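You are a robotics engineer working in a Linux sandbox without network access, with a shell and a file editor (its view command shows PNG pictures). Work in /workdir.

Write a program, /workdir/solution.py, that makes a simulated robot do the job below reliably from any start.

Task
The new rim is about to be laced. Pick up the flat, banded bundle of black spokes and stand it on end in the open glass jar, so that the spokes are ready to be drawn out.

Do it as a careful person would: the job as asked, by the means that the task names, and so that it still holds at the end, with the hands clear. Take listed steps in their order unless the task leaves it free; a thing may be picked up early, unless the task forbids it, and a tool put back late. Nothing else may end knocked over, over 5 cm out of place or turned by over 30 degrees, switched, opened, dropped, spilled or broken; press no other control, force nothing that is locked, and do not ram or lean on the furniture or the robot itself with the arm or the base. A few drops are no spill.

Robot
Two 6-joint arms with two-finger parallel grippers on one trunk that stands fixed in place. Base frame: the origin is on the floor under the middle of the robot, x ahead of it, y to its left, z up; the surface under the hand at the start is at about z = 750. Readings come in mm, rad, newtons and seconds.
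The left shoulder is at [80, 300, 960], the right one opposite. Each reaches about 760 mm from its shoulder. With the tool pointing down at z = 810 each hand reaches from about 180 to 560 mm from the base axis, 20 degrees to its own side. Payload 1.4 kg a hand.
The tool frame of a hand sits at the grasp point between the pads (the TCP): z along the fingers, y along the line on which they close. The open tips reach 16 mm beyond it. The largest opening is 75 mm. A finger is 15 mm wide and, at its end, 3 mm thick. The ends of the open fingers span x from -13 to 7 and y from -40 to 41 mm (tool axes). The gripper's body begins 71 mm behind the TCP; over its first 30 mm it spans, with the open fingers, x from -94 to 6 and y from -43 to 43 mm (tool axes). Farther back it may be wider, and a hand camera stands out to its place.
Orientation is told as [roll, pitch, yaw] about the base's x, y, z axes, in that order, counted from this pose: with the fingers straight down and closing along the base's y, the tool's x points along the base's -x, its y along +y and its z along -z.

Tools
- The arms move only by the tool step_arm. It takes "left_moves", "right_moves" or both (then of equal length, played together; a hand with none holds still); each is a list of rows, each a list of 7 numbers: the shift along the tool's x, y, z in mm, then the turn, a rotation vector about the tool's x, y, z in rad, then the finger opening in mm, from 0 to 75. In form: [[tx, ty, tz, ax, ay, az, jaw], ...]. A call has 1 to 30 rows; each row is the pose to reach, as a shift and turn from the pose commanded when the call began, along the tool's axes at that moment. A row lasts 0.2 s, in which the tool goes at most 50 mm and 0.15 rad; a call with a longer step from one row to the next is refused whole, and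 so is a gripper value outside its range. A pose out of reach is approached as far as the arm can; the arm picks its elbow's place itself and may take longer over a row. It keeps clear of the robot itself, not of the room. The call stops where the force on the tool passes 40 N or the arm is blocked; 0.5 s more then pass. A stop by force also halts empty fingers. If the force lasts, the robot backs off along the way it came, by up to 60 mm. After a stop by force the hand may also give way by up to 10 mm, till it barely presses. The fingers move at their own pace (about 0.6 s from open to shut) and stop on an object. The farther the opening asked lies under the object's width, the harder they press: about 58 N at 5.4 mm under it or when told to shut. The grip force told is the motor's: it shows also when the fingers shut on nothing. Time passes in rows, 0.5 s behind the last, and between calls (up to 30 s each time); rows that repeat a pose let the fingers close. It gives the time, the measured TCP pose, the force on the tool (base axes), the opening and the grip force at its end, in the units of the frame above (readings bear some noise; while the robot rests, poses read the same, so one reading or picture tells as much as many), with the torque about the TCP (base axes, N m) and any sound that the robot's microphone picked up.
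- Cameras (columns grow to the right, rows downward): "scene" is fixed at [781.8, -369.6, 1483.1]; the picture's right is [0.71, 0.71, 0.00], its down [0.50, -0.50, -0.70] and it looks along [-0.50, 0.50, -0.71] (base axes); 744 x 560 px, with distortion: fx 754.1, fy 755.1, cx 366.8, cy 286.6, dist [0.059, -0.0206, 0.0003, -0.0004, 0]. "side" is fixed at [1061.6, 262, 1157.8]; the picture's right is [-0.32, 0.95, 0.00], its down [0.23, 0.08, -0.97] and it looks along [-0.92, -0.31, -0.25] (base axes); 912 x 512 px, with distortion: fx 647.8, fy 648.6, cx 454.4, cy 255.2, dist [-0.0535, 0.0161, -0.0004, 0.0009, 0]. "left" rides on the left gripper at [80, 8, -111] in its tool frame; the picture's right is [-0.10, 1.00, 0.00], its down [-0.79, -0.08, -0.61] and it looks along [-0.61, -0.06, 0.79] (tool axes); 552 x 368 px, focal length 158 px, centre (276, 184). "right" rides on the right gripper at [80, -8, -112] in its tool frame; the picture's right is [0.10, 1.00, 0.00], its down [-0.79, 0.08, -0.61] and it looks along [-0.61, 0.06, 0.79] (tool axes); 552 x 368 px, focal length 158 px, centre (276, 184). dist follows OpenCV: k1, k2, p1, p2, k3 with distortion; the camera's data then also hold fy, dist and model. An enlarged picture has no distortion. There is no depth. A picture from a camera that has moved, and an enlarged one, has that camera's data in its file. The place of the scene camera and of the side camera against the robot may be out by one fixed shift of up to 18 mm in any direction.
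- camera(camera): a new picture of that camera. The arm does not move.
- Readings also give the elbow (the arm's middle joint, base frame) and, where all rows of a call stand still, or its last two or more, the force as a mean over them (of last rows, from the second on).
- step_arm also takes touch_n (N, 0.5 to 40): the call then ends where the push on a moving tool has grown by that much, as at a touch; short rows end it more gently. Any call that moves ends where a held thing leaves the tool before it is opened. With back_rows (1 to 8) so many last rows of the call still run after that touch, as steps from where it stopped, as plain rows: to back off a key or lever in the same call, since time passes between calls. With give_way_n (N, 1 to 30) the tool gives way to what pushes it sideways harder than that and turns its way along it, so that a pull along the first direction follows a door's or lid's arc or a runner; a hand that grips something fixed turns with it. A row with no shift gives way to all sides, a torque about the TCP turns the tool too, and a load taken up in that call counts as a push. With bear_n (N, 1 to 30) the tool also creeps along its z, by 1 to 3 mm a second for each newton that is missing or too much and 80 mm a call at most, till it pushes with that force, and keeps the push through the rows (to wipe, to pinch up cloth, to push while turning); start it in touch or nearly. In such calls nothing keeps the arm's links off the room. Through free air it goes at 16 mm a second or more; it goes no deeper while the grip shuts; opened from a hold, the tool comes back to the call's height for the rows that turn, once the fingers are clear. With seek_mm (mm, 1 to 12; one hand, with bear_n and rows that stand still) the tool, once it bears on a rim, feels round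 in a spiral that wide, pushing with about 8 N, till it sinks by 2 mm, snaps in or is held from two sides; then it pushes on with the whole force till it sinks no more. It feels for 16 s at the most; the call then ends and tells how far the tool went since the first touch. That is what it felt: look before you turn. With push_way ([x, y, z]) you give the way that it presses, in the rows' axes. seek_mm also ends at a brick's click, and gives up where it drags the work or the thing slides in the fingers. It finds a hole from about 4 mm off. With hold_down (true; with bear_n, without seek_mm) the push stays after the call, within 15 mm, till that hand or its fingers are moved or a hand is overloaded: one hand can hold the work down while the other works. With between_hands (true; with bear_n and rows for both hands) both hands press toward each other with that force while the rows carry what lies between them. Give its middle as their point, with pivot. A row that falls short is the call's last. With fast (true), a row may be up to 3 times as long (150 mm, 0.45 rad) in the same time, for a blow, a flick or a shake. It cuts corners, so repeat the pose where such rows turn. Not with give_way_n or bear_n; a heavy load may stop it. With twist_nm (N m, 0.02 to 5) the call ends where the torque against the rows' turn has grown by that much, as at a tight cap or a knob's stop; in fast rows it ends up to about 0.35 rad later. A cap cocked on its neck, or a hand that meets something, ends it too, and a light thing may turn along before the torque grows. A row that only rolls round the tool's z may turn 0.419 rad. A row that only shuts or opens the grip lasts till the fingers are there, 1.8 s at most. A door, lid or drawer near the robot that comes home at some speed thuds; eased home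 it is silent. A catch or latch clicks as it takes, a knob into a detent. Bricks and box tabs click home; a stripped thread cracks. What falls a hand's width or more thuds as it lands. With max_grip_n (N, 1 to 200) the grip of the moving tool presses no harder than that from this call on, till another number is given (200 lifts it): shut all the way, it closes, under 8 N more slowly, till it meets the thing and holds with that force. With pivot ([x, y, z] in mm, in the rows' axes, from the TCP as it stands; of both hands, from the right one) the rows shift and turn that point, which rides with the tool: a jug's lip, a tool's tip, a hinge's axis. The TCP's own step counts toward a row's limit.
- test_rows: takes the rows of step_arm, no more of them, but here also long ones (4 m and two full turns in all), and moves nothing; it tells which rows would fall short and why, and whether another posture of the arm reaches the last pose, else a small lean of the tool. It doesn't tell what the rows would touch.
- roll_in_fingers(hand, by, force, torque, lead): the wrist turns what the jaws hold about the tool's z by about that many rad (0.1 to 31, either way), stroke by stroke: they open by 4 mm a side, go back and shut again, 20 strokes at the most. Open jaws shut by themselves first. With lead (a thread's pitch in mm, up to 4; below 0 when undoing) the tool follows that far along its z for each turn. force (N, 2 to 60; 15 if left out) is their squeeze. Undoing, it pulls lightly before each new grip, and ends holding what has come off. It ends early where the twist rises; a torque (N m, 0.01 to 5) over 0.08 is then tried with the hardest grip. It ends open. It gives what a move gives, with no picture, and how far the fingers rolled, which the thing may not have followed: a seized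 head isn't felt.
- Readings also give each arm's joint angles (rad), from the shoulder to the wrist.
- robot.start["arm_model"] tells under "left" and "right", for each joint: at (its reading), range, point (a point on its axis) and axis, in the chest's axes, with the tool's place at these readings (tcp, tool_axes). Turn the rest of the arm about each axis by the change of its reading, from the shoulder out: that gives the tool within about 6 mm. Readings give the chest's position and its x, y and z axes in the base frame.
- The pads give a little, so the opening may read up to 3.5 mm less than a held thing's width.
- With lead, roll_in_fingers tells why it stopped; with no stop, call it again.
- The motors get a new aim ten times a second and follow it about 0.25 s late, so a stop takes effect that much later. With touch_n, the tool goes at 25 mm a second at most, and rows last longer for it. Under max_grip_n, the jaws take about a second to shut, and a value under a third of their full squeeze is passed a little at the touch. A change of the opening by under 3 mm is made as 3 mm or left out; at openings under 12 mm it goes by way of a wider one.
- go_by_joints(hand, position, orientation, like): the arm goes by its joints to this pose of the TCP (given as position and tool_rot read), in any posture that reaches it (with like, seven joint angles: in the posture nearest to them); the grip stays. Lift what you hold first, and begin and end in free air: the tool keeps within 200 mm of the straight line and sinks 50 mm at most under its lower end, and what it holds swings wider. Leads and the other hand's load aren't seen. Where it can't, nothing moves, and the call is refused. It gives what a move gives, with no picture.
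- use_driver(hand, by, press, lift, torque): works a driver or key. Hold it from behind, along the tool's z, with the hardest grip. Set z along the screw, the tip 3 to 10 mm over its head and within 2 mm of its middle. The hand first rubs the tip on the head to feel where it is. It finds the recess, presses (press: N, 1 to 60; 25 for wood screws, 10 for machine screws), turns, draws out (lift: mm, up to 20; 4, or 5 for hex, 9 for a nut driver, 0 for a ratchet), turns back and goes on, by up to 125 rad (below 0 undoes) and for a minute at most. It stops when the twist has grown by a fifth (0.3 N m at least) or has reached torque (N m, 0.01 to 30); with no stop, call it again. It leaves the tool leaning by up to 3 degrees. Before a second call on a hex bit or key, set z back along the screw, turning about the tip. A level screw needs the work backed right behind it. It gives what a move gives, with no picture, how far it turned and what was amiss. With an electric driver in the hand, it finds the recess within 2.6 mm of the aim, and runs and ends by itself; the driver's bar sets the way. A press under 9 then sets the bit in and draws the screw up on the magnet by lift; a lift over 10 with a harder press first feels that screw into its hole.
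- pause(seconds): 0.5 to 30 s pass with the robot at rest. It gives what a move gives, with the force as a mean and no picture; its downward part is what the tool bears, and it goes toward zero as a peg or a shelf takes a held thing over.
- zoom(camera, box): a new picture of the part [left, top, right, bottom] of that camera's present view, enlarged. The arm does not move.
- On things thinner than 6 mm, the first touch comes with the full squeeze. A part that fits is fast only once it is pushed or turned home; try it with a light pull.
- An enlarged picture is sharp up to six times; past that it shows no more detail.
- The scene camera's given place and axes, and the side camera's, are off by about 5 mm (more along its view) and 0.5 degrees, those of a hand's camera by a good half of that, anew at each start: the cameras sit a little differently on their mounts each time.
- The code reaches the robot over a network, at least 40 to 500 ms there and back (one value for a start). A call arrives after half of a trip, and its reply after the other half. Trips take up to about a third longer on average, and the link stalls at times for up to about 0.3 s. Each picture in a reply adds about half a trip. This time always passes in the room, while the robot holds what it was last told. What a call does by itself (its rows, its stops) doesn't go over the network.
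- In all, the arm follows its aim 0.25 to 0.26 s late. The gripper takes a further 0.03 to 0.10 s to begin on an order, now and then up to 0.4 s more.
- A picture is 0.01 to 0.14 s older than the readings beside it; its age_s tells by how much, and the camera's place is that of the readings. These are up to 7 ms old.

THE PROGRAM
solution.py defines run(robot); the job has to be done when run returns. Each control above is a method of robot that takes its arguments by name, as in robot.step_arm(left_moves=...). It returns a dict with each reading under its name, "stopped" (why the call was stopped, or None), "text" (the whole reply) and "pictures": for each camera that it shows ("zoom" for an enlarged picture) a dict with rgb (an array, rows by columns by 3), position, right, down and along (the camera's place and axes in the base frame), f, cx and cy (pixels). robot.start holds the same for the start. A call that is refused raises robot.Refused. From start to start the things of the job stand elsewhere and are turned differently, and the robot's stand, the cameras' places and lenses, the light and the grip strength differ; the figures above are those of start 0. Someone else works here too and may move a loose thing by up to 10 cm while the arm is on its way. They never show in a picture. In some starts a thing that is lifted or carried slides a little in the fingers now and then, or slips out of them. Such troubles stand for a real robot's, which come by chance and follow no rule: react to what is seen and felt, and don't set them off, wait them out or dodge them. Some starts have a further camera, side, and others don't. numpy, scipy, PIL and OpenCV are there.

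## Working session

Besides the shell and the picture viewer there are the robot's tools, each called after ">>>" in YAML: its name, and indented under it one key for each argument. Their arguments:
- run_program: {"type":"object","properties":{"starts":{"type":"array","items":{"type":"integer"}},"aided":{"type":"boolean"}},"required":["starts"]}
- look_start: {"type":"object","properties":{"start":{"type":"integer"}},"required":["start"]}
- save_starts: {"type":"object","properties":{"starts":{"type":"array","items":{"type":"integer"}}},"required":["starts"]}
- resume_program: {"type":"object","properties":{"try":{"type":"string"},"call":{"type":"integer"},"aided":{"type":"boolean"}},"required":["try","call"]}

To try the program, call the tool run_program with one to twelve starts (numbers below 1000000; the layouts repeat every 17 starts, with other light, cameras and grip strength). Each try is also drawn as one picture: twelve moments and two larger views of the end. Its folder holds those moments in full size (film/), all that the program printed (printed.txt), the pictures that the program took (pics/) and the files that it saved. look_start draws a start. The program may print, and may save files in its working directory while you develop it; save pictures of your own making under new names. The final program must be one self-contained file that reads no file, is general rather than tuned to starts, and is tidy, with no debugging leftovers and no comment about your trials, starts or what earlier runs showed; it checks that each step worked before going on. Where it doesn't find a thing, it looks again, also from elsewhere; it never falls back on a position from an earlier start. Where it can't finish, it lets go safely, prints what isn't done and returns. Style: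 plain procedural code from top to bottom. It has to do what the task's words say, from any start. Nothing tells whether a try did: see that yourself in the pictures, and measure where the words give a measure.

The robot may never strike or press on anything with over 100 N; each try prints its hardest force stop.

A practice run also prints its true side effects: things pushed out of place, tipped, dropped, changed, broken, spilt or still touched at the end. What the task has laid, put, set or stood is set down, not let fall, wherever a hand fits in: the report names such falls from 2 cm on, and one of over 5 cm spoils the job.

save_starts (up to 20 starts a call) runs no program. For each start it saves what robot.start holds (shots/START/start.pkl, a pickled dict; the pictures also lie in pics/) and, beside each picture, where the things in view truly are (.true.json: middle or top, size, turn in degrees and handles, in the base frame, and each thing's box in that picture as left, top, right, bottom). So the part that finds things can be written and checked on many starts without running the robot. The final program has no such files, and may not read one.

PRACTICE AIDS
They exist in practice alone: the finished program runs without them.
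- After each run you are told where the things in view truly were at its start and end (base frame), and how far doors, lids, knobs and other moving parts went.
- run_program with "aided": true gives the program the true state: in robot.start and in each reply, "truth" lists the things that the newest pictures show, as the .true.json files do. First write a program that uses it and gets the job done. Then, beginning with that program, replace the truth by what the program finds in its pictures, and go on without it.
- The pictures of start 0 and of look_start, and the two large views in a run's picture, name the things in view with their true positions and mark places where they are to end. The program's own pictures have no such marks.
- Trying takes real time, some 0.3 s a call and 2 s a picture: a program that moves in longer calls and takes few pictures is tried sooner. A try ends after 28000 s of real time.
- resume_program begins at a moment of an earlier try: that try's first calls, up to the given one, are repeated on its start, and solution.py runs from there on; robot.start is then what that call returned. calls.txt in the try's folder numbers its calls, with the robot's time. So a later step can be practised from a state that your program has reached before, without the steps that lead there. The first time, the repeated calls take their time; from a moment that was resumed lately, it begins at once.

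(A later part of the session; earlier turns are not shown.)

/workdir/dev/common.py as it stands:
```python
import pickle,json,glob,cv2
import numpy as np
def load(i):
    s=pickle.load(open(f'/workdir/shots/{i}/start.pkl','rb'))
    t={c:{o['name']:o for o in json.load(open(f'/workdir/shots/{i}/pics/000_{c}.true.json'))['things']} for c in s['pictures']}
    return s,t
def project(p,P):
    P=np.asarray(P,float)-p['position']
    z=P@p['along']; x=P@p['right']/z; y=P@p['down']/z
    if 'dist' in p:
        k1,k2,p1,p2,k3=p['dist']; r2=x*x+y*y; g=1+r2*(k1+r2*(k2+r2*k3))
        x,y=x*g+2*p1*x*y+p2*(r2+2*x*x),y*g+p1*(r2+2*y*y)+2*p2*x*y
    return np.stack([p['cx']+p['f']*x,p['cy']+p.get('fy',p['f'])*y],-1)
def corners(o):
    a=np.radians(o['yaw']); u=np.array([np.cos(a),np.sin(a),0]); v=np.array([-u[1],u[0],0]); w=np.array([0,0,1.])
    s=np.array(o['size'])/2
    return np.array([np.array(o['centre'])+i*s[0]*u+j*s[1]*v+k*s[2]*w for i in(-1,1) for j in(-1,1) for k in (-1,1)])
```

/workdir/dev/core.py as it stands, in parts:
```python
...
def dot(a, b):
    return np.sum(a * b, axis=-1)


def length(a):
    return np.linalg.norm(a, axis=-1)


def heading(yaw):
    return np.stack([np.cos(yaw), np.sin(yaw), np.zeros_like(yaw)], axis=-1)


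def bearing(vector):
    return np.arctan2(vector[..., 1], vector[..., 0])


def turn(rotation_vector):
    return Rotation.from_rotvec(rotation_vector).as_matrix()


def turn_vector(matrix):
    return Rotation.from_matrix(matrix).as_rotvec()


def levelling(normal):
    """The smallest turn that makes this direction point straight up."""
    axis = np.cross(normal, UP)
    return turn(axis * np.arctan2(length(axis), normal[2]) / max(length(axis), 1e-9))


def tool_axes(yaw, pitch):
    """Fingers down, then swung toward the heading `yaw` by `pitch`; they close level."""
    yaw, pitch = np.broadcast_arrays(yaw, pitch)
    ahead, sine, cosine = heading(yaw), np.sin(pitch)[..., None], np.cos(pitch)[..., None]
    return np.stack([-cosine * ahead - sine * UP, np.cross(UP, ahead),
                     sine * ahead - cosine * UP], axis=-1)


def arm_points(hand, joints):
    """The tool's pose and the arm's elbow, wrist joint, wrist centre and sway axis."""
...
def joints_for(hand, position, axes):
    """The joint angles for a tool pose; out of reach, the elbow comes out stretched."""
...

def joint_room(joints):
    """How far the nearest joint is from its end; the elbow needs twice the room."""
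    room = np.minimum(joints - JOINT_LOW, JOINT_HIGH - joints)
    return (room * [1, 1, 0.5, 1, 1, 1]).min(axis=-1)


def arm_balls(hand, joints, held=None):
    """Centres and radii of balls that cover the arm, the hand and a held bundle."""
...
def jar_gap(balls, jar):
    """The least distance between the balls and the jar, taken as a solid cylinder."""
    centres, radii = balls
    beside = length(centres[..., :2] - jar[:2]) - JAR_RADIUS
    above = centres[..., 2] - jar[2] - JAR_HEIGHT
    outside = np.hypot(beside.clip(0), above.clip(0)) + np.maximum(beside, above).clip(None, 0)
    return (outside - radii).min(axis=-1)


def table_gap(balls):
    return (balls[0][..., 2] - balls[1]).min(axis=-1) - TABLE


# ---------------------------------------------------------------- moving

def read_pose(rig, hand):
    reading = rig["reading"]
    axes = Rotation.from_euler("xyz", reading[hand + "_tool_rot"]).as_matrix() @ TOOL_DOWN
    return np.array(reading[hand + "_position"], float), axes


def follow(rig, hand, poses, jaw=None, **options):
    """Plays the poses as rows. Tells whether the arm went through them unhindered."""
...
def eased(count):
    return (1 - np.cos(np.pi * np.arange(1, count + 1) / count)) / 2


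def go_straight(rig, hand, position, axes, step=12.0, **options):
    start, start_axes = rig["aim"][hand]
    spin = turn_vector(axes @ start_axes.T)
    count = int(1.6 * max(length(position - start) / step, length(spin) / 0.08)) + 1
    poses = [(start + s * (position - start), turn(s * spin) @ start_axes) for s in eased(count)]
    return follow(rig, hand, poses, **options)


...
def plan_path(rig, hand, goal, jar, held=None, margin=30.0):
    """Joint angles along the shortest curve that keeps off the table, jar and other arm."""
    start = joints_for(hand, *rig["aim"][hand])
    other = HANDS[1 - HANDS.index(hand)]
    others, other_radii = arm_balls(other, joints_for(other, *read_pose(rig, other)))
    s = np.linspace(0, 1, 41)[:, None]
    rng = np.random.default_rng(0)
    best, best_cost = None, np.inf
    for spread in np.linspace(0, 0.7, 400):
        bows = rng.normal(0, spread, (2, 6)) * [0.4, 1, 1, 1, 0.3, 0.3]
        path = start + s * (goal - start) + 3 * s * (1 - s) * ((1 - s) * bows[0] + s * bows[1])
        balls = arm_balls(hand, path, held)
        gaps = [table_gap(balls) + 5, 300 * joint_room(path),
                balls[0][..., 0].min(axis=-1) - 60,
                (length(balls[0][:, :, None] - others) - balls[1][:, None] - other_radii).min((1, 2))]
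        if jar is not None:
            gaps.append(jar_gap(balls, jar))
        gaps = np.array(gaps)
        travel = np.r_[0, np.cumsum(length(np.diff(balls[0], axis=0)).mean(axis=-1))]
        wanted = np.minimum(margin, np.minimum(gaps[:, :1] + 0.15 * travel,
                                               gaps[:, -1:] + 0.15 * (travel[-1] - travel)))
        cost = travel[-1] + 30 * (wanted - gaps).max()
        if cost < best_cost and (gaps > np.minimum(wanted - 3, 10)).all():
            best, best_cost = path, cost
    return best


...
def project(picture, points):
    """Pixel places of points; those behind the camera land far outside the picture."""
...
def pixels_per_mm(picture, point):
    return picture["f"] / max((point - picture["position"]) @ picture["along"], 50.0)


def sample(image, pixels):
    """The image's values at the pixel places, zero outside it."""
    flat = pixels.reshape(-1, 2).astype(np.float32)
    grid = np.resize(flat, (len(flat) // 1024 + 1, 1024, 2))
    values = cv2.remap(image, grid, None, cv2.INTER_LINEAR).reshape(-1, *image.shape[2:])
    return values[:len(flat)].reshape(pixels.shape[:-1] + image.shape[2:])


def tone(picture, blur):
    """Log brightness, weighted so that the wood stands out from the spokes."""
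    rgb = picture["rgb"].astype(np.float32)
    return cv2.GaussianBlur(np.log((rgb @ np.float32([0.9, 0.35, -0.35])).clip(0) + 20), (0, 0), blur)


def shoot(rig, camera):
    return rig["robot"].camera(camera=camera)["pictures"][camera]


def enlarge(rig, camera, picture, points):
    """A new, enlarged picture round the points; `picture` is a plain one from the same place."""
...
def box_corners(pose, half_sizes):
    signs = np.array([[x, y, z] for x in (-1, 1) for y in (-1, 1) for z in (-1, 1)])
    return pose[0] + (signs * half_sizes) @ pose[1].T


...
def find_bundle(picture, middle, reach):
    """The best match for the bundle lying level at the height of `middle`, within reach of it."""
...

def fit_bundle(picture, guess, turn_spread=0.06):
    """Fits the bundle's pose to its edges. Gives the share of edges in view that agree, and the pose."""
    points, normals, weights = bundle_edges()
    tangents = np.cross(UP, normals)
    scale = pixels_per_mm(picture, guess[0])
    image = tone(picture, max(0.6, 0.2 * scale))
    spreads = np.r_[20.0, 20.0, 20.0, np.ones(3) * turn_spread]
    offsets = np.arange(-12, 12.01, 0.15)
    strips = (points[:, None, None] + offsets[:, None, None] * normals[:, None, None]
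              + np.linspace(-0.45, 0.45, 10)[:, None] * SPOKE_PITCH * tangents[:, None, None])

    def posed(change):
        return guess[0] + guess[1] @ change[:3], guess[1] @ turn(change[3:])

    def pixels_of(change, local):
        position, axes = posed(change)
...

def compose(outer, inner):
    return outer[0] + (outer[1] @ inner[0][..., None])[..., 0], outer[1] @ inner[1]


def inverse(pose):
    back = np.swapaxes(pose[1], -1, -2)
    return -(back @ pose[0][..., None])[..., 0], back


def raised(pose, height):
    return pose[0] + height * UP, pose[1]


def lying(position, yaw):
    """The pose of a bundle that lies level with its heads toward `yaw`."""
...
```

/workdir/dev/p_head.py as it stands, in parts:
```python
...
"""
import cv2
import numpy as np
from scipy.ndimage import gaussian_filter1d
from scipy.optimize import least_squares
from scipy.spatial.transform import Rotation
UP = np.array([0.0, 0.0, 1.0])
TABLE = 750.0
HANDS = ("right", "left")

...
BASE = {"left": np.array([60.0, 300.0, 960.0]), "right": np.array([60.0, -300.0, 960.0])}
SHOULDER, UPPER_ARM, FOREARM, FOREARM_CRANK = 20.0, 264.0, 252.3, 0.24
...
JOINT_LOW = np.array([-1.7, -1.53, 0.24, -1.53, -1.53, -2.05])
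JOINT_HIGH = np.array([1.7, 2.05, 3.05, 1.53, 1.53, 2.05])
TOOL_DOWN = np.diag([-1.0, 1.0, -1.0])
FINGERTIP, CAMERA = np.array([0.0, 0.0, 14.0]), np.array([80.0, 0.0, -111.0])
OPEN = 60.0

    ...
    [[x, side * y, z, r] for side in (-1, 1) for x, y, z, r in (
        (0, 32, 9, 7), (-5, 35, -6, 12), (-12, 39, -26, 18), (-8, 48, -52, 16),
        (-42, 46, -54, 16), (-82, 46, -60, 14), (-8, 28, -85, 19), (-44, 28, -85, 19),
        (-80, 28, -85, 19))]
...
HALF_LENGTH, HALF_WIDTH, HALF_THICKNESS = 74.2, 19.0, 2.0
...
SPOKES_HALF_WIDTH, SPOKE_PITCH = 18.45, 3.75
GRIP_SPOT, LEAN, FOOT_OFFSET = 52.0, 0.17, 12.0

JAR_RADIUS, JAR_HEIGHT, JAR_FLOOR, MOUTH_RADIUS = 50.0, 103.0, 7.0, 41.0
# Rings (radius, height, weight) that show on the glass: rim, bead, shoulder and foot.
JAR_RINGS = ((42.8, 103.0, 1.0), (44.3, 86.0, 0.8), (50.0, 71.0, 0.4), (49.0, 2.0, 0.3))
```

```bash
cd /workdir/dev; python3 - <<'E'
s=open('p_head.py').read()
s=s.replace("OPEN = 60.0","OPEN = 56.0")
s=s.replace("""        (0, 32, 9, 7), (-5, 35, -6, 12), (-12, 39, -26, 18), (-8, 48, -52, 16),
        (-42, 46, -54, 16), (-82, 46, -60, 14),""","""        (0, 30, 9, 7), (-5, 33, -6, 12), (-12, 37, -26, 18), (-8, 46, -52, 16),
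        (-42, 44, -54, 16), (-82, 44, -60, 14),""")
s=s.replace("GRIP_SPOT, LEAN, FOOT_OFFSET = 52.0, 0.17, 12.0","BANDS_MIDDLE = np.array([44.0, 0.0, 0.0])\nLEAN, FOOT_OFFSET = 0.17, 12.0")
open('p_head.py','w').write(s)

s=open('p_motion.py').read()
s=s.replace('''def joint_room(joints):
    """How far the nearest joint is from its end; the elbow needs twice the room."""
    room = np.minimum(joints - JOINT_LOW, JOINT_HIGH - joints)
    return (room * [1, 1, 0.5, 1, 1, 1]).min(axis=-1)
''','''def joint_room(joints):
    """How far the nearest joint is from its end; 25 mm of reach to spare count as 0.2."""
    spare = (UPPER_ARM + FOREARM) * (1 - np.cos((joints[..., 2] - FOREARM_CRANK) / 2))
    return np.minimum(np.minimum(joints - JOINT_LOW, JOINT_HIGH - joints).min(axis=-1), spare / 125)
''')
s=s.replace('''def tool_axes(yaw, pitch):''','''def compose(outer, inner):
    return outer[0] + (outer[1] @ inner[0][..., None])[..., 0], outer[1] @ inner[1]


def inverse(pose):
    back = np.swapaxes(pose[1], -1, -2)
    return -(back @ pose[0][..., None])[..., 0], back


def shifted(pose, shift):
    return pose[0] + shift, pose[1]


def tool_axes(yaw, pitch):''')
a=s.index('def go_straight'); 
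s=s[:a]+'''def go_straight(rig, hand, pose, step=12.0, **options):
    start, start_axes = rig["aim"][hand]
    shift, spin = pose[0] - start, turn_vector(pose[1] @ start_axes.T)
    count = int(1.6 * max(length(shift) / step, length(spin) / 0.08)) + 1
    return follow(rig, hand, [(start + s * shift, turn(s * spin) @ start_axes) for s in eased(count)],
                  **options)


def nudge(rig, hand, pose, **options):
    """Moves so that the pose as read, not the command, comes to this pose."""
    (aim, aim_axes), (now, now_axes) = rig["aim"][hand], read_pose(rig, hand)
    return go_straight(rig, hand, (aim + pose[0] - now, pose[1] @ now_axes.T @ aim_axes), **options)


def set_jaw(rig, hand, opening, **options):
    return follow(rig, hand, [rig["aim"][hand]] * 6, jaw=opening, **options)


def plan_path(rig, hand, goal, jar, held, floor):
    """Joint angles along the shortest curve that keeps off the floor, the jar and the other arm."""
    start = joints_for(hand, *rig["aim"][hand])
    other = HANDS[1 - HANDS.index(hand)]
    others, other_radii = arm_balls(other, joints_for(other, *read_pose(rig, other)))
    s = np.linspace(0, 1, 41)[:, None]
    rng = np.random.default_rng(0)
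    best, best_cost = None, np.inf
    for spread in np.linspace(0, 0.7, 400) * min(abs(goal - start).max() + 0.2, 1):
        bows = rng.normal(0, spread, (2, 6)) * [0.4, 1, 1, 1, 0.3, 0.3]
        path = start + s * (goal - start) + 3 * s * (1 - s) * ((1 - s) * bows[0] + s * bows[1])
        centres, radii = arm_balls(hand, path, held)
        gaps = np.array([
            (centres[..., 2] - radii).min(axis=-1) - floor, centres[..., 0].min(axis=-1) - 60,
            jar_gap((centres, radii), jar), 300 * joint_room(path),
            (length(centres[:, :, None] - others) - radii[:, None] - other_radii).min(axis=(1, 2))])
        travel = np.r_[0, np.cumsum(length(np.diff(centres, axis=0)).mean(axis=-1))]
        wanted = np.minimum(35, np.minimum(gaps[:, :1] + 0.15 * travel,
                                           gaps[:, -1:] + 0.15 * (travel[-1] - travel)))
        shortfall = (wanted - gaps).max()
        if travel[-1] + 30 * shortfall < best_cost and (gaps > np.minimum(wanted - 6, 10)).all():
            best, best_cost = path, travel[-1] + 30 * shortfall
            if spread == 0 and shortfall < 1:
                break
    return best


def travel_to(rig, hand, pose, jar, held=None, floor=TABLE):
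    path = plan_path(rig, hand, joints_for(hand, *pose), jar, held, floor)
    if path is None:
        return False
    positions, turns = arm_points(hand, path)[0]
    spins = length(turn_vector(turns[1:] @ np.swapaxes(turns[:-1], 1, 2)))
    rows = np.maximum(length(np.diff(positions, axis=0)) / (35 if held is None else 22), spins / 0.12)
    rows = np.r_[0, np.cumsum(rows + 1e-6)]
    at = eased(int(1.6 * rows[-1]) + 1) * rows[-1]
    joints = np.stack([np.interp(at, rows, angles) for angles in path.T], axis=-1)
    return follow(rig, hand, list(zip(*arm_points(hand, joints)[0])))


def park(rig, hand, jar):
    """Draws the arm back to its own side, out of the other's way and the cameras' view."""
    yaw = 0.4 * np.sign(BASE[hand][1])
    pose = BASE[hand] + 300 * heading(yaw) - 30 * UP, tool_axes(yaw, 0.0)
    return length(rig["aim"][hand][0] - pose[0]) < 5 or travel_to(rig, hand, pose, jar, floor=TABLE + JAR_HEIGHT)
'''
s=s.replace('''def table_gap(balls):
    return (balls[0][..., 2] - balls[1]).min(axis=-1) - TABLE


''','')
open('p_motion.py','w').write(s)

s=open('p_vision.py').read()
s=s.replace('''    rgb = picture["rgb"].astype(np.float32)
    return cv2.GaussianBlur(np.log((rgb @ np.float32([0.9, 0.35, -0.35])).clip(0) + 20), (0, 0), blur)''','''    rgb = cv2.GaussianBlur(picture["rgb"].astype(np.float32), (0, 0), blur)
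    return np.log((rgb[..., 0] - 0.6 * rgb[..., 2]).clip(0) + 12)''')
s=s.replace('''def fit_bundle(picture, guess, turn_spread=0.06):''','''def fit_bundle(picture, guess, spreads):''')
s=s.replace('''    spreads = np.r_[20.0, 20.0, 20.0, np.ones(3) * turn_spread]
''','''    spreads = np.array(spreads)
''')
s=s.replace('''        return guess[0] + guess[1] @ change[:3], guess[1] @ turn(change[3:])''','''        spin = turn(change[3:])
        return compose(guess, (change[:3] + BANDS_MIDDLE - spin @ BANDS_MIDDLE, spin))''')
s+='''

def edge_field(picture, blur):
    """The edges' strength, up to one, and their doubled direction as a vector at each pixel."""
    image = cv2.GaussianBlur(np.log(picture["rgb"].mean(axis=-1, dtype=np.float32) + 25), (0, 0), blur)
    dx, dy = cv2.Sobel(image, -1, 1, 0), cv2.Sobel(image, -1, 0, 1)
    tensor = cv2.GaussianBlur(np.dstack([dy * dy - dx * dx, -2 * dx * dy, dx * dx + dy * dy]),
                              (0, 0), 1.2 * blur)
    return tensor[..., :2] / (tensor[..., 2:] + 3 * np.median(tensor[..., 2]) + 1e-6)


def jar_match(picture, field, places, axes):
    """How well edges run along the rings of a jar at each of these places, from -1 to 1."""
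    out = heading(np.linspace(0, 2 * np.pi, 36, endpoint=False))
    points = np.vstack([radius * out + height * UP for radius, height, _ in JAR_RINGS]) @ axes.T
    tangents = np.tile(np.cross(UP, out), (len(JAR_RINGS), 1)) @ axes.T
    weights = np.repeat([weight for _, _, weight in JAR_RINGS], len(out))
    pixels = project(picture, places[..., None, :] + points)
    angles = 2 * bearing(project(picture, places[..., None, :] + points + tangents) - pixels)
    return dot(sample(field, pixels), heading(angles)[..., :2]) @ weights / weights.sum()


def find_jar(picture, middle, reach, rises=(0.0,)):
    """The best match for the foot of the upright jar, within reach of `middle`."""
    field = edge_field(picture, max(1.0, 1.3 * pixels_per_mm(picture, middle)))
    steps = np.arange(-reach, reach + 1, 4.0)
    places = middle + np.stack(np.meshgrid(steps, steps, rises), axis=-1).reshape(-1, 3)
    scores = np.concatenate([jar_match(picture, field, part, np.eye(3))
                             for part in np.array_split(places, len(places) // 2000 + 1)])
    return scores.max(), places[scores.argmax()]


def fit_jar(picture, guess, spreads):
    """Fits the jar's place and tilt. Gives the match, and the foot of an upright jar with that mouth."""
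    scale = pixels_per_mm(picture, guess + JAR_HEIGHT * UP)
    rng = np.random.default_rng(0)
    change, score = np.zeros(5), 0.0
    for blur in (2.0, 1.2, 0.8):
        field = edge_field(picture, max(0.8, blur * scale))

        def cost(trial):
            axes = turn(np.r_[trial[3:] / 100, 0])
            foot = guess + trial[:3] + JAR_HEIGHT * (UP - axes[:, 2])
            return 0.01 * np.sum((trial / spreads) ** 2) - jar_match(picture, field, foot, axes)

        simplex = change + np.vstack([np.zeros(5), np.diag(np.minimum(spreads, 2 * blur))])
        result = minimize(cost, change, method="Nelder-Mead",
                          options={"initial_simplex": simplex, "xatol": 0.1, "fatol": 1e-3})
        change, score = result.x, -result.fun
    return score, guess + change[:3], change[3:] / 100
'''
s=s.replace("    rng = np.random.default_rng(0)\n    change, score","    change, score")
open('p_vision.py','w').write(s)
s=open('p_head.py').read()
s=s.replace("import least_squares","import least_squares, minimize")
open('p_head.py','w').write(s)
E
cat > p_plan.py <<'E'


# ---------------------------------------------------------------- choosing

def lying(position, yaw):
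    """The pose of a bundle that lies level with its heads toward `yaw`."""
    return position, tool_axes(yaw, 0.0) @ TOOL_DOWN


def standing(foot, yaw, lean):
    """The pose of a bundle on end, heads up, whose top leans toward `yaw`."""
    axes = tool_axes(yaw, np.pi / 2 - lean) @ TOOL_DOWN
    return foot + HALF_LENGTH * axes[..., 0], axes


def grip_pose(spot, facing, tilt):
    """The tool's pose in the bundle's frame, with the fingertips on the table at its two edges."""
    axes = tool_axes(facing, tilt)
    return np.array([spot, 0.0, -HALF_THICKNESS]) - axes @ FINGERTIP, axes


def sighting_pose(grip):
    """The tool's pose in the bundle's frame from which the camera sees the bands at a slant."""
    way = np.sign(grip[1][0, 0])
    short = 85 - way * (grip[0] + grip[1] @ CAMERA - BANDS_MIDDLE)[0]
    return shifted(grip, np.array([way * np.clip(short, 0, 50), 0.0, 55.0]))


def ease(hand, pose, jar):
    """From 1 up, the pose is well within reach and clear of the jar; from 0 down it is not possible."""
    joints = joints_for(hand, *pose)
    return np.minimum(joint_room(joints) / 0.2, (jar_gap(arm_balls(hand, joints), jar) - 5) / 25)


def grip_ease(hand, bundle, grip, jar):
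    poses = (grip, shifted(grip, 45 * UP), sighting_pose(grip))
    return np.min([ease(hand, compose(bundle, pose), jar) for pose in poses], axis=0)


def jar_stations(jar, yaw, side):
    """The bundle's poses on its way in: beside the jar, over its mouth and on its floor."""
    ahead = heading(yaw)
    beside = jar + (JAR_HEIGHT + 20) * UP - 115 * ahead + 90 * side[..., None] * np.cross(UP, ahead)
    return (standing(beside, yaw + 0.12 * side, 0.55),
            standing(jar + (JAR_HEIGHT + 25) * UP, yaw, LEAN),
            standing(jar + JAR_FLOOR * UP + FOOT_OFFSET * ahead, yaw, LEAN))


def choose_way_in(hand, grip, jar):
    """How easily the hand brings the bundle into the jar, with the best heading and side to look from."""
    turns, sides = (grid.ravel() for grid in np.meshgrid(np.linspace(-1.2, 1.2, 25), [-1, 1]))
    yaws = bearing(jar - BASE[hand]) + turns
    eases = np.min([joint_room(joints_for(hand, *compose(pose, grip))) / 0.2
                    for pose in jar_stations(jar, yaws, sides)], axis=0)
    nearer_side = sides * np.sin(yaws)
    best = np.argmax(eases.clip(None, 1.5) - 0.5 * abs(turns) + 0.1 * nearer_side)
    return eases[best], yaws[best], sides[best]


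def end_grips(jar):
    """The grips at the banded end with which a hand can stand the bundle in the jar, and their worth."""
    grips = []
    for hand in HANDS:
        for spot, tilt, worth in ((52, -0.17, 0.0), (52, 0.0, -0.05), (60, -0.17, -0.15), (60, 0.0, -0.2)):
            grip = grip_pose(spot, 0.0, tilt)
            grips.append((hand, grip, worth, choose_way_in(hand, grip, jar)[0]))
    return grips


def end_grip_scores(bundle, jar, enough):
    grips = end_grips(jar)
    scores = [np.minimum(grip_ease(hand, bundle, grip, jar), min(way_in, enough)) + worth
              for hand, grip, worth, way_in in grips]
    return grips, np.array(scores)


def choose_plan(bundle, jar, clutter):
    """A hand, a grip and, where the banded end can't be taken as it lies, a better place to lay it."""
    grips, scores = end_grip_scores(bundle, jar, 1.0)
    best = *grips[scores.argmax()][:2], None
    best_score = scores.max()
    if best_score > 0.6:
        return best_score, *best
    steps = np.arange(-140, 141, 20.0)
    x, y, spin = (grid.ravel() for grid in np.meshgrid(steps, steps, np.arange(-3, 3.1, 0.25)))
    places = lying(bundle[0] + np.c_[x, y, 0 * x], bearing(bundle[1][:, 0]) + spin)
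    spine = places[0][:, None] + np.linspace(-75, 75, 7)[:, None] * places[1][:, None, :, 0]
    beside_jar = length((spine - jar)[..., :2]).min(axis=1) - JAR_RADIUS - HALF_WIDTH
    worth = (np.minimum(end_grip_scores(places, jar, 1.6)[1].max(axis=0) / 1.6, beside_jar / 50)
             - clutter(places) - 0.0015 * np.hypot(x, y) - 0.04 * abs(spin))
    short_list = np.argsort(-worth)[:600]
    places, worth = (places[0][short_list], places[1][short_list]), worth[short_list]
    for hand, spot, facing, tilt in itertools.product(
            HANDS, (-55, -28, 0, 29, 58), (0.0, np.pi), (0.0, -0.17, 0.17, -0.35, 0.35)):
        grip = grip_pose(spot, facing, tilt)
        here = min(grip_ease(hand, bundle, grip, jar), 1.0)
        if here - 0.2 > best_score:
            there = np.min([ease(hand, compose(places, shifted(grip, rise * UP)), jar) for rise in (0, 45)], axis=0)
            scores = np.minimum(np.minimum(there, here), worth + 0.4) + 0.3 * (worth - 1) - 0.3 * abs(tilt) - 0.001 * abs(spot)
            if scores.max() > best_score:
                best_score, best = scores.max(), (hand, grip, (places[0][scores.argmax()], places[1][scores.argmax()]))
    return best_score, *best
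E
sed -i 's/^import cv2$/import itertools\n\nimport cv2/' p_head.py
cat p_head.py p_motion.py p_vision.py p_plan.py > core.py
cat > e8.py <<'E'
from core import *
from common import load
import time
np.set_printoptions(precision=0,suppress=True,linewidth=200)
for i in range(17):
    s,t=load(i); T={}
    for c in t: T.update(t[c])
    b=T['bundle of spokes']; jar=np.r_[T['glass jar']['centre'][:2],TABLE]
    B=lying(np.array(b['centre']),np.radians(b['yaw']))
    t0=time.time()
    sc,h,g,pl=choose_plan(B,jar,lambda p:(p[0][:,0]<min(B[0][0],400))*1.)
    tip=g[0]+g[1]@FINGERTIP
    line=f"{i:2d} {b['centre'][:2]} {b['yaw']:5.0f} {jar[:2]} {sc:.2f} {h} u{tip[0]:.0f} face {g[1][0,0]:.0f} tilt {g[1][0,2]:.2f} ease {grip_ease(h,B,g,jar):.2f}"
    if pl is not None:
        line+=f" -> {pl[0][:2]} {np.degrees(bearing(pl[1][:,0])):.0f} then {end_grip_scores(pl,jar,5)[1].max():.2f}"
    print(line,f'{time.time()-t0:.1f}s')
E
python3 e8.py
```

```text
 0 [442.0, 21.0]    80 [537.   8.] 0.05 left u52 face -1 tilt 0.00 ease 0.10 1.1s
 1 [515.0, -112.0]   -55 [475. 109.] 0.93 right u-55 face -1 tilt 0.00 ease 1.44 -> [ 495. -112.] -69 then 1.89 1.1s
 2 [455.0, -70.0]   119 [600.  50.] 1.00 right u52 face -1 tilt -0.17 ease 1.97 0.0s
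 3 [348.0, -106.0]   -99 [421.  85.] 0.81 right u-55 face 1 tilt -0.34 ease 0.98 -> [ 348. -106.] -70 then 2.46 1.1s
 4 [502.0, -139.0]    81 [550. 100.] 0.94 right u-55 face -1 tilt 0.00 ease 2.40 -> [ 502. -139.] 124 then 2.01 1.1s
 5 [418.0, -110.0]    89 [600. 100.] 1.00 right u52 face -1 tilt -0.17 ease 1.67 0.0s
 6 [455.0, -132.0]  -175 [550.  50.] 0.88 right u-55 face 1 tilt -0.17 ease 1.80 -> [ 455. -132.] 128 then 2.17 1.1s
 7 [460.0, -37.0]  -117 [537. 199.] 0.82 right u-55 face 1 tilt -0.34 ease 1.67 -> [460. -37.] -74 then 1.58 1.1s
 8 [414.0, 17.0]   112 [573.  92.] 0.93 right u-55 face -1 tilt 0.00 ease 2.16 -> [414.  17.] 141 then 2.18 1.1s
 9 [445.0, -123.0]   120 [529.  44.] 1.00 right u52 face -1 tilt -0.17 ease 1.62 0.0s
10 [547.0, -9.0]    -5 [530. 130.] 0.69 left u-55 face -1 tilt 0.34 ease 0.90 -> [467. -49.] -62 then 1.79 1.1s
11 [459.0, -83.0]  -163 [607.  -6.] 0.93 right u0 face 1 tilt -0.17 ease 1.11 -> [459. -83.] 125 then 2.58 1.1s
12 [550.0, -127.0]    55 [470. 165.] 0.86 right u-55 face -1 tilt 0.17 ease 1.95 -> [ 510. -147.] 112 then 1.88 1.1s
13 [403.0, -68.0]    43 [550. 100.] 0.93 right u-55 face -1 tilt 0.00 ease 3.31 -> [403. -68.] 100 then 2.42 1.1s
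14 [453.0, -64.0]    32 [650. 100.] 0.92 right u-55 face -1 tilt 0.00 ease 2.70 -> [413. -64.] 61 then 1.61 1.1s
15 [530.0, -50.0]    70 [650.  50.] 0.85 right u-55 face -1 tilt 0.17 ease 1.29 -> [450. -10.] 70 then 1.68 1.1s
16 [476.0, -77.0]   -96 [481. 170.] 0.84 right u-55 face 1 tilt -0.34 ease 2.05 -> [476. -77.] -82 then 1.60 1.1s
```

```bash
cd /workdir/dev; python3 - <<'E'
s=open('p_plan.py').read()
a=s.index('def sighting_pose'); b=s.index('def ease')
s=s[:a]+'''def sighting_poses(grip):
    """A low and a high tool pose, in the bundle's frame, from which the camera sees the bands at a slant."""
    way = np.sign(grip[1][0, 0])
    lead = way * (grip[0] + grip[1] @ CAMERA - BANDS_MIDDLE)[0]
    return [shifted(grip, np.array([way * np.clip(wanted - lead, 0, 70), 0.0, rise]))
            for wanted, rise in ((85, 50.0), (110, 105.0))]


'''+s[b:]
s=s.replace('''    poses = (grip, shifted(grip, 45 * UP), sighting_pose(grip))
    return np.min([ease(hand, compose(bundle, pose), jar) for pose in poses], axis=0)''','''    down, up, low_sight, high_sight = (ease(hand, compose(bundle, pose), jar)
                                       for pose in (grip, shifted(grip, 45 * UP), *sighting_poses(grip)))
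    return np.min([down, up, np.maximum(low_sight, high_sight)], axis=0)''')
s=s.replace("0.001 * abs(spot)","0.002 * abs(spot)")
open('p_plan.py','w').write(s)
E
cat p_head.py p_motion.py p_vision.py p_plan.py > core.py; python3 e8.py
cat > e11.py <<'E'
from core import *
rng=np.random.default_rng(1)
np.set_printoptions(precision=0,suppress=True,linewidth=200)
n=0; res=[]
while n<150:
    c=np.array([rng.uniform(340,600),rng.uniform(-200,100),752]); yaw=rng.uniform(-np.pi,np.pi); jar=np.array([rng.uniform(420,660),rng.uniform(-30,200),750])
    B=lying(c,np.float64(yaw)); sp=c+np.linspace(-75,75,31)[:,None]*B[1][:,0]
    gap=length((sp-jar)[:,:2]).min()-69
    if gap<10: continue
    n+=1
    sc,h,g,pl=choose_plan(B,jar,lambda p:(p[0][:,0]<min(B[0][0],400))*1.)
    e=grip_ease(h,B,g,jar); then=end_grip_scores(pl,jar,5)[1].max() if pl is not None else np.nan
    if e<.5 or then<1: print(c[:2],round(np.degrees(yaw)),jar[:2],'gap',round(gap),'score %.2f ease %.2f then %.2f'%(sc,e,then),h)
E
python3 e11.py
```

```text
 0 [442.0, 21.0]    80 [537.   8.] 0.25 left u52 face -1 tilt -0.17 ease 0.25 1.1s
 1 [515.0, -112.0]   -55 [475. 109.] 0.88 right u-55 face -1 tilt 0.00 ease 1.48 -> [ 495. -112.] -69 then 1.90 1.0s
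 2 [455.0, -70.0]   119 [600.  50.] 1.00 right u52 face -1 tilt -0.17 ease 1.97 0.0s
 3 [348.0, -106.0]   -99 [421.  85.] 0.89 right u-28 face 1 tilt -0.17 ease 1.39 -> [ 348. -106.] -70 then 2.46 1.1s
 4 [502.0, -139.0]    81 [550. 100.] 0.88 right u-55 face -1 tilt 0.00 ease 2.45 -> [ 502. -139.] 124 then 2.01 1.5s
 5 [418.0, -110.0]    89 [600. 100.] 1.00 right u52 face -1 tilt -0.17 ease 1.67 0.1s
 6 [455.0, -132.0]  -175 [550.  50.] 0.83 right u-55 face 1 tilt -0.17 ease 1.80 -> [ 455. -132.] 128 then 2.17 1.5s
 7 [460.0, -37.0]  -117 [537. 199.] 0.82 right u-28 face 1 tilt -0.34 ease 2.59 -> [460. -37.] -74 then 1.58 1.1s
 8 [414.0, 17.0]   112 [573.  92.] 0.88 right u-55 face -1 tilt 0.00 ease 2.20 -> [414.  17.] 141 then 2.22 1.2s
 9 [445.0, -123.0]   120 [529.  44.] 1.00 right u52 face -1 tilt -0.17 ease 1.62 0.0s
10 [547.0, -9.0]    -5 [530. 130.] 0.63 left u-55 face -1 tilt 0.34 ease 0.90 -> [467. -49.] -62 then 1.81 1.1s
11 [459.0, -83.0]  -163 [607.  -6.] 0.93 right u0 face 1 tilt -0.17 ease 1.11 -> [459. -83.] 125 then 2.65 1.0s
12 [550.0, -127.0]    55 [470. 165.] 0.81 right u-55 face -1 tilt 0.17 ease 1.99 -> [ 510. -147.] 112 then 1.90 1.2s
13 [403.0, -68.0]    43 [550. 100.] 0.88 right u-55 face -1 tilt 0.00 ease 3.39 -> [403. -68.] 100 then 2.42 1.1s
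14 [453.0, -64.0]    32 [650. 100.] 0.87 right u-55 face -1 tilt 0.00 ease 2.78 -> [413. -64.] 61 then 1.64 1.0s
15 [530.0, -50.0]    70 [650.  50.] 0.80 right u-55 face -1 tilt 0.17 ease 1.33 -> [450. -10.] 70 then 1.68 1.0s
16 [476.0, -77.0]   -96 [481. 170.] 0.89 right u-28 face 1 tilt -0.17 ease 1.55 -> [476. -77.] -82 then 1.60 1.0s
[536. -39.] -61 [609.  40.] gap 33 score 0.00 ease 0.00 then nan right
[507.  56.] 33 [482. 163.] gap 34 score 0.24 ease 0.65 then 0.98 left
[518.  36.] -111 [613.  14.] gap 28 score -0.05 ease 0.00 then nan left
[537. -21.] 150 [586.  85.] gap 47 score 0.37 ease 0.42 then nan right
[530. -19.] -76 [608.  28.] gap 17 score 0.12 ease 0.12 then nan right
[550.  36.] 150 [581. 129.] gap 27 score 0.00 ease 0.00 then nan right
[586. -95.] 92 [436.   8.] gap 82 score -0.18 ease 0.00 then 1.62 right
[586.  -5.] 31 [436. -18.] gap 21 score -0.16 ease -0.16 then nan left
[411. -27.] 110 [484.  35.] gap 21 score 0.08 ease 0.23 then 1.57 right
[586.  89.] 53 [487. 134.] gap 37 score -0.39 ease -0.39 then nan right
[572. -74.] -85 [425.  36.] gap 76 score 0.00 ease 0.00 then nan right
[586.  90.] 177 [430. 160.] gap 36 score -0.17 ease 0.00 then 1.77 right
[594. -90.] -89 [447.  70.] gap 101 score 0.00 ease 0.00 then nan right
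[504.  46.] 156 [459. 159.] gap 17 score 0.23 ease 0.38 then 1.60 left
[564. -70.] -82 [502. 199.] gap 132 score 0.00 ease 0.00 then nan right
[ 589. -175.] -67 [593. -22.] gap 22 score -0.05 ease -0.05 then nan right
[525.  62.] -82 [580. 183.] gap 11 score 0.00 ease 0.00 then nan right
[590. -82.] 91 [574.  99.] gap 38 score -0.05 ease 0.00 then nan right
[506. -42.] 23 [472.  43.] gap 23 score -0.19 ease 0.10 then 2.12 left
```

```bash
cd /workdir/dev; python3 - <<'E'
s=open('p_motion.py').read()
s=s.replace("def plan_path(rig, hand, goal, jar, held, floor):","def plan_path(rig, hand, goal, held, floor):")
s=s.replace("jar_gap((centres, radii), jar), 300","jar_gap((centres, radii), rig[\"jar\"]), 300")
s=s.replace("def travel_to(rig, hand, pose, jar, held=None, floor=TABLE):\n    path = plan_path(rig, hand, joints_for(hand, *pose), jar, held, floor)","def travel_to(rig, hand, pose, held=None, floor=TABLE):\n    path = plan_path(rig, hand, joints_for(hand, *pose), held, floor)")
s=s.replace("def park(rig, hand, jar):","def park(rig, hand):").replace("travel_to(rig, hand, pose, jar, floor=TABLE + JAR_HEIGHT)","travel_to(rig, hand, pose, floor=JAR_TOP)")
s=s.replace('''    centres, radii = balls
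    beside''','''    centres, radii = balls
    if jar is None:
        return np.full(centres.shape[:-2], 1000.0)
    beside''')
s=s.replace('''def set_jaw(''','''def touch_down(rig, hand, pose):
    """Lowers the tool to the pose and on till it bears lightly. Tells whether it met anything."""
    nudge(rig, hand, shifted(pose, 10 * UP), step=6)
    free_lag = read_pose(rig, hand)[0][2] - rig["aim"][hand][0][2]
    for depth in (20, 7, 7, 7):
        go_straight(rig, hand, shifted(rig["aim"][hand], -depth * UP), step=4)
        if read_pose(rig, hand)[0][2] - rig["aim"][hand][0][2] > max(free_lag, 3) + 7:
            return True
    return False


def set_jaw(''')
open('p_motion.py','w').write(s)
s=open('p_head.py').read()
s=s.replace("# Rings (radius","JAR_TOP = TABLE + JAR_HEIGHT\n# Rings (radius")
s=s.replace("HANDS = (","WORK_MIDDLE, WORK_REACH = np.array([500.0, 0.0, TABLE]), 320.0\nHANDS = (")
s=s.replace("LEAN, FOOT_OFFSET","""# How far a fit may shift (x, y, z) and turn (about x, y, z) the bundle.
LYING_FREE, LYING_LEVEL = (20, 20, 20, 0.1, 0.1, 0.1), (20, 20, 3, 0.003, 0.003, 0.1)
IN_FINGERS = (8, 0.5, 2, 0.01, 0.06, 0.01)
LEAN, FOOT_OFFSET""")
open('p_head.py','w').write(s)
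s=open('p_plan.py').read()
s=s.replace("(60, -0.17, -0.15), (60, 0.0, -0.2)","(60, -0.17, -0.1), (60, 0.0, -0.15)")
open('p_plan.py','w').write(s)
E
cat > p_main.py <<'E'


# ---------------------------------------------------------------- looking

def measure_bundle(rig, camera, picture, guess, spreads):
    close_up = enlarge(rig, camera, picture, box_corners(guess, (95, 40, 10)))
    agreement, pose = fit_bundle(close_up, guess, spreads)
    return pose if agreement > 0.6 else None


def spot_bundle(rig, camera, picture, middle, reach, spreads):
    score, guess = find_bundle(picture, np.r_[middle[:2], TABLE + HALF_THICKNESS], reach)
    return measure_bundle(rig, camera, picture, guess, spreads) if score > 0.55 else None


def spot_jar(rig, camera, picture, middle, reach, height_spread):
    rises = np.unique([-height_spread, 0, height_spread]) if height_spread > 5 else (0.0,)
    _, guess = find_jar(picture, middle, reach, rises)
    corners = box_corners((guess + JAR_HEIGHT / 2 * UP, np.eye(3)), (65, 65, 62))
    close_up = enlarge(rig, camera, picture, corners)
    _, guess = find_jar(close_up, guess, 8, rises)
    score, jar, tilt = fit_jar(close_up, guess, np.array([15, 15, height_spread, height_spread / 3, height_spread / 3]))
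    return jar if score > 0.35 else None


def survey(rig):
    """The jar, the lying bundle and the picture that showed the bundle; None for what isn't seen."""
    for hand in HANDS:
        park(rig, hand)
    jar = bundle = shown = None
    for camera in rig["fixed cameras"]:
        picture = shoot(rig, camera)
        if jar is None:
            jar = spot_jar(rig, camera, picture, WORK_MIDDLE, WORK_REACH, 1.0)
        if bundle is None:
            bundle, shown = spot_bundle(rig, camera, picture, WORK_MIDDLE, WORK_REACH, (20, 20, 0.1, 0.001, 0.001, 0.1)), picture
        if jar is not None and bundle is not None:
            break
    return jar, bundle, shown


# ---------------------------------------------------------------- the job

def overhead(hand, pose, jar):
    """The pose raised above the jar's top, and drawn in toward the shoulder as far as reach demands."""
    inward = -heading(bearing(pose[0] - BASE[hand]))
    high = np.r_[pose[0][:2], JAR_TOP + 45] + np.arange(0, 121, 15)[:, None] * inward
    eases = ease(hand, (high, np.broadcast_to(pose[1], (len(high), 3, 3))), jar)
    return high[eases.clip(None, 1).argmax()], pose[1]


def holds(rig, hand):
    return abs(rig["reading"][hand + "_finger_gap"] - 2 * HALF_WIDTH) < 5


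def pick_up(rig, hand, grip, expected):
    """Takes the bundle off the table. Gives its pose in the tool's frame, or None."""
    sights = sighting_poses(grip)
    if not travel_to(rig, hand, overhead(hand, compose(expected, sights[0]), rig["jar"]), floor=JAR_TOP):
        return None
    bundle = spot_bundle(rig, hand, shoot(rig, hand), expected[0], 50, LYING_FREE)
    if bundle is None:
        return None
    rig["jar"] = rig["jar"] + (bundle[0] - expected[0]) * [1, 1, 0]
    level = lying(bundle[0], bearing(bundle[1][:, 0]))
    sight = max((compose(level, pose) for pose in sights), key=lambda pose: min(ease(hand, pose, rig["jar"]), 0.7))
    if not travel_to(rig, hand, sight):
        return None
    bundle = measure_bundle(rig, hand, shoot(rig, hand), bundle, LYING_FREE)
    if bundle is None:
        return None
    travel_to(rig, hand, shifted(compose(bundle, grip), 40 * UP))
    nudge(rig, hand, shifted(compose(bundle, grip), 22 * UP))
    bundle = measure_bundle(rig, hand, shoot(rig, hand), bundle, LYING_LEVEL)
    if bundle is None or not touch_down(rig, hand, compose(bundle, grip)):
        return None
    set_jaw(rig, hand, 0.0)
    if not holds(rig, hand):
        return None
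    bundle = measure_bundle(rig, hand, shoot(rig, hand), bundle, (10, 10, 3, 0.01, 0.01, 0.05))
    if bundle is None:
        return None
    held = compose(inverse(read_pose(rig, hand)), bundle)
    go_straight(rig, hand, shifted(read_pose(rig, hand), 50 * UP), step=8)
    return (held, bundle) if holds(rig, hand) else None


def let_go(rig, hand):
    set_jaw(rig, hand, OPEN)
    now = read_pose(rig, hand)
    if now[0][2] < TABLE + 55:
        go_straight(rig, hand, shifted(now, 50 * UP))


def lay_down(rig, hand, held, bundle, place):
    place = np.r_[place[0][:2], bundle[0][2]], levelling(bundle[1][:, 2]).T @ place[1]
    pose = compose(place, inverse(held))
    travel_to(rig, hand, shifted(pose, 45 * UP), held)
    if holds(rig, hand):
        touch_down(rig, hand, pose)


def put_in_jar(rig, hand, held):
    travel_to(rig, hand, overhead(hand, rig["aim"][hand], rig["jar"]), held)
    _, yaw, side = choose_way_in(hand, inverse(held), rig["jar"])
    beside = jar_stations(rig["jar"], yaw, side)[0]
    if not travel_to(rig, hand, compose(beside, inverse(held)), held, JAR_TOP):
        return False
    picture = shoot(rig, hand)
    jar = spot_jar(rig, hand, picture, rig["jar"], 120, 12.0)
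    if jar is None:
        return False
    rig["jar"] = jar
    tool = read_pose(rig, hand)
    bundle = measure_bundle(rig, hand, picture, compose(tool, held), IN_FINGERS)
    if bundle is not None:
        held = compose(inverse(tool), bundle)
    _, over, down = (compose(pose, inverse(held)) for pose in jar_stations(jar, yaw, side))
    if not travel_to(rig, hand, over, held):
        return False
    nudge(rig, hand, shifted(over, -10 * UP))
    shoot(rig, hand)
    nudge(rig, hand, shifted(over, -70 * UP), step=8)
    picture = shoot(rig, hand)
    spot_jar(rig, hand, picture, jar, 20, 6.0)
    touch_down(rig, hand, down)
    picture = shoot(rig, hand)
    spot_jar(rig, hand, picture, jar, 20, 6.0)
    set_jaw(rig, hand, OPEN)
    now = read_pose(rig, hand)
    shoot(rig, hand)
    go_straight(rig, hand, shifted(now, -60 * now[1][:, 2] + 10 * UP))
    picture = shoot(rig, hand)
    spot_jar(rig, hand, picture, jar, 20, 6.0)
    measure_bundle(rig, hand, picture, compose(now, held), (10, 10, 10, .2, .2, .2))
    park(rig, hand)
    return True


def run(robot):
    rig = {"robot": robot, "reading": robot.start, "jaw": dict.fromkeys(HANDS, OPEN), "jar": None,
           "fixed cameras": [name for name in ("scene", "side") if name in robot.start["pictures"]]}
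    rig["aim"] = {hand: read_pose(rig, hand) for hand in HANDS}
    for _ in range(4):
        jar, bundle, picture = survey(rig)
        if jar is None or bundle is None:
            print("not found")
            return
        rig["jar"] = jar
        score, hand, grip, place = choose_plan(bundle, jar, lambda p: (p[0][:, 0] < min(bundle[0][0], 400)) * 1.)
        taken = pick_up(rig, hand, grip, bundle)
        if taken is not None and place is None:
            if put_in_jar(rig, hand, taken[0]):
                return
        elif taken is not None:
            lay_down(rig, hand, *taken, shifted(place, rig["jar"] - jar))
        let_go(rig, hand)
E
cat > t_log.py <<'E'


# ======== development logging
import pickle as _pk
np.set_printoptions(precision=0, suppress=True, linewidth=200)
_LOG=[]; _ST={'truth':None,'rig':None}; _OUT=[]
def _say(*a):
    _OUT.append(' '.join(str(x) for x in a))
def _tr(name):
    for o in _ST['truth'] or []:
        if o['name']==name: return o
class _Proxy:
    def __init__(s,r): s.r=r; s.start=r.start; s.Refused=r.Refused
    def __getattr__(s,n):
        f=getattr(s.r,n)
        def g(**k):
            x=f(**k)
            if n in('camera','zoom'):
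                _ST['truth']=[o for o in x.get('truth',[]) if o['name'] in('bundle of spokes','glass jar')]; _ST['cam']=k['camera']
                _LOG.append({'k':n,'cam':k['camera'],'pic':list(x['pictures'].values())[0],'truth':_ST['truth'],'reading':{a:b for a,b in x.items() if a not in('pictures','truth')}})
            if x.get('stopped') or 'out of reach' in x['text']: _say('   STOP',x.get('stopped'),x['text'][:200].replace('\n',' '))
            if 'heard' in x['text'] or 'sound' in x['text']: _say('   SOUND',[l for l in x['text'].split('\n') if 'heard' in l or 'sound' in l])
            return x
        return g
def _wrap(name,fmt):
    f=globals()[name]
    def g(*a,**k):
        r=f(*a,**k)
        if name.startswith(('fit_','find_')): _LOG.append({'k':name,'args':a,'res':r,'cam':_ST.get('cam'),'truth':_ST['truth'],'tool':{h:read_pose(_ST['rig'],h) for h in HANDS}})
        t=fmt(a,r)
        if t: _say(name,t)
        return r
    globals()[name]=g
def _fb(a,r):
    o=_tr('bundle of spokes'); d=compose(inverse(a[1]),r[1])
    t=f"{_ST['cam']} q{r[0]:.2f} at{r[1][0]} d{d[0]} {np.degrees(turn_vector(d[1]))}"
    if o: t+=f" err{r[1][0]-o['centre']} tilt {o.get('tilt')}"
    return t
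def _fj(a,r):
    o=_tr('glass jar'); t=f"{_ST['cam']} q{r[0]:.2f} at{r[1]} d{r[1]-a[1]}"+(f" tilt{np.degrees(r[2])}" if len(r)>2 else '')
    if o: t+=f" err{r[1]-np.r_[o['centre'][:2],TABLE]}"
    return t
def _st(a,r):
    rig,h=a[:2]; R=rig['reading']; P,A=read_pose(rig,h)
    return f"{r} t{R['clock']:.0f} at{P} lag{P-rig['aim'][h][0]} F{np.array(R[h+'_contact_force'])} gap {R[h+'_finger_gap']}"
def _pl(a,r):
    g=r[2]; tip=g[0]+g[1]@FINGERTIP
    return f"{r[0]:.2f} {r[1]} u{tip[0]:.0f} face {g[1][0,0]:.0f} tilt {g[1][0,2]:.2f} yaw {np.degrees(bearing(a[0][1][:,0])):.0f}"+('' if r[3] is None else f" -> {r[3][0]} {np.degrees(bearing(r[3][1][:,0])):.0f}")
_wrap('fit_bundle',_fb); _wrap('fit_jar',_fj); _wrap('find_bundle',lambda a,r:f"{r[0]:.2f}"); _wrap('find_jar',lambda a,r:f"{r[0]:.2f}" if a[2]>10 else '')
_wrap('touch_down',_st); _wrap('set_jaw',_st); _wrap('choose_plan',_pl); _wrap('travel_to',lambda a,r:'' if r else 'FAILED')
_sv=survey
def survey(rig,*a):
    _ST['rig']=rig; return _sv(rig,*a)
_run=run
def run(robot):
    try: _run(_Proxy(robot))
    finally:
        open('log.txt','w').write('\n'.join(_OUT)+'\n')
        _pk.dump(_LOG,open('log.pkl','wb'))
E
cat > mk.sh <<'E'
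cd /workdir/dev
cat p_head.py p_motion.py p_vision.py p_plan.py p_main.py > core.py
if [ "$1" = final ]; then cp core.py ../solution.py; else cat core.py t_log.py > ../solution.py; fi
python3 -c "import ast;ast.parse(open('/workdir/solution.py').read())"; python3 -m pyflakes core.py 2>/dev/null
E
sh mk.sh
```

```text
(no output)
```

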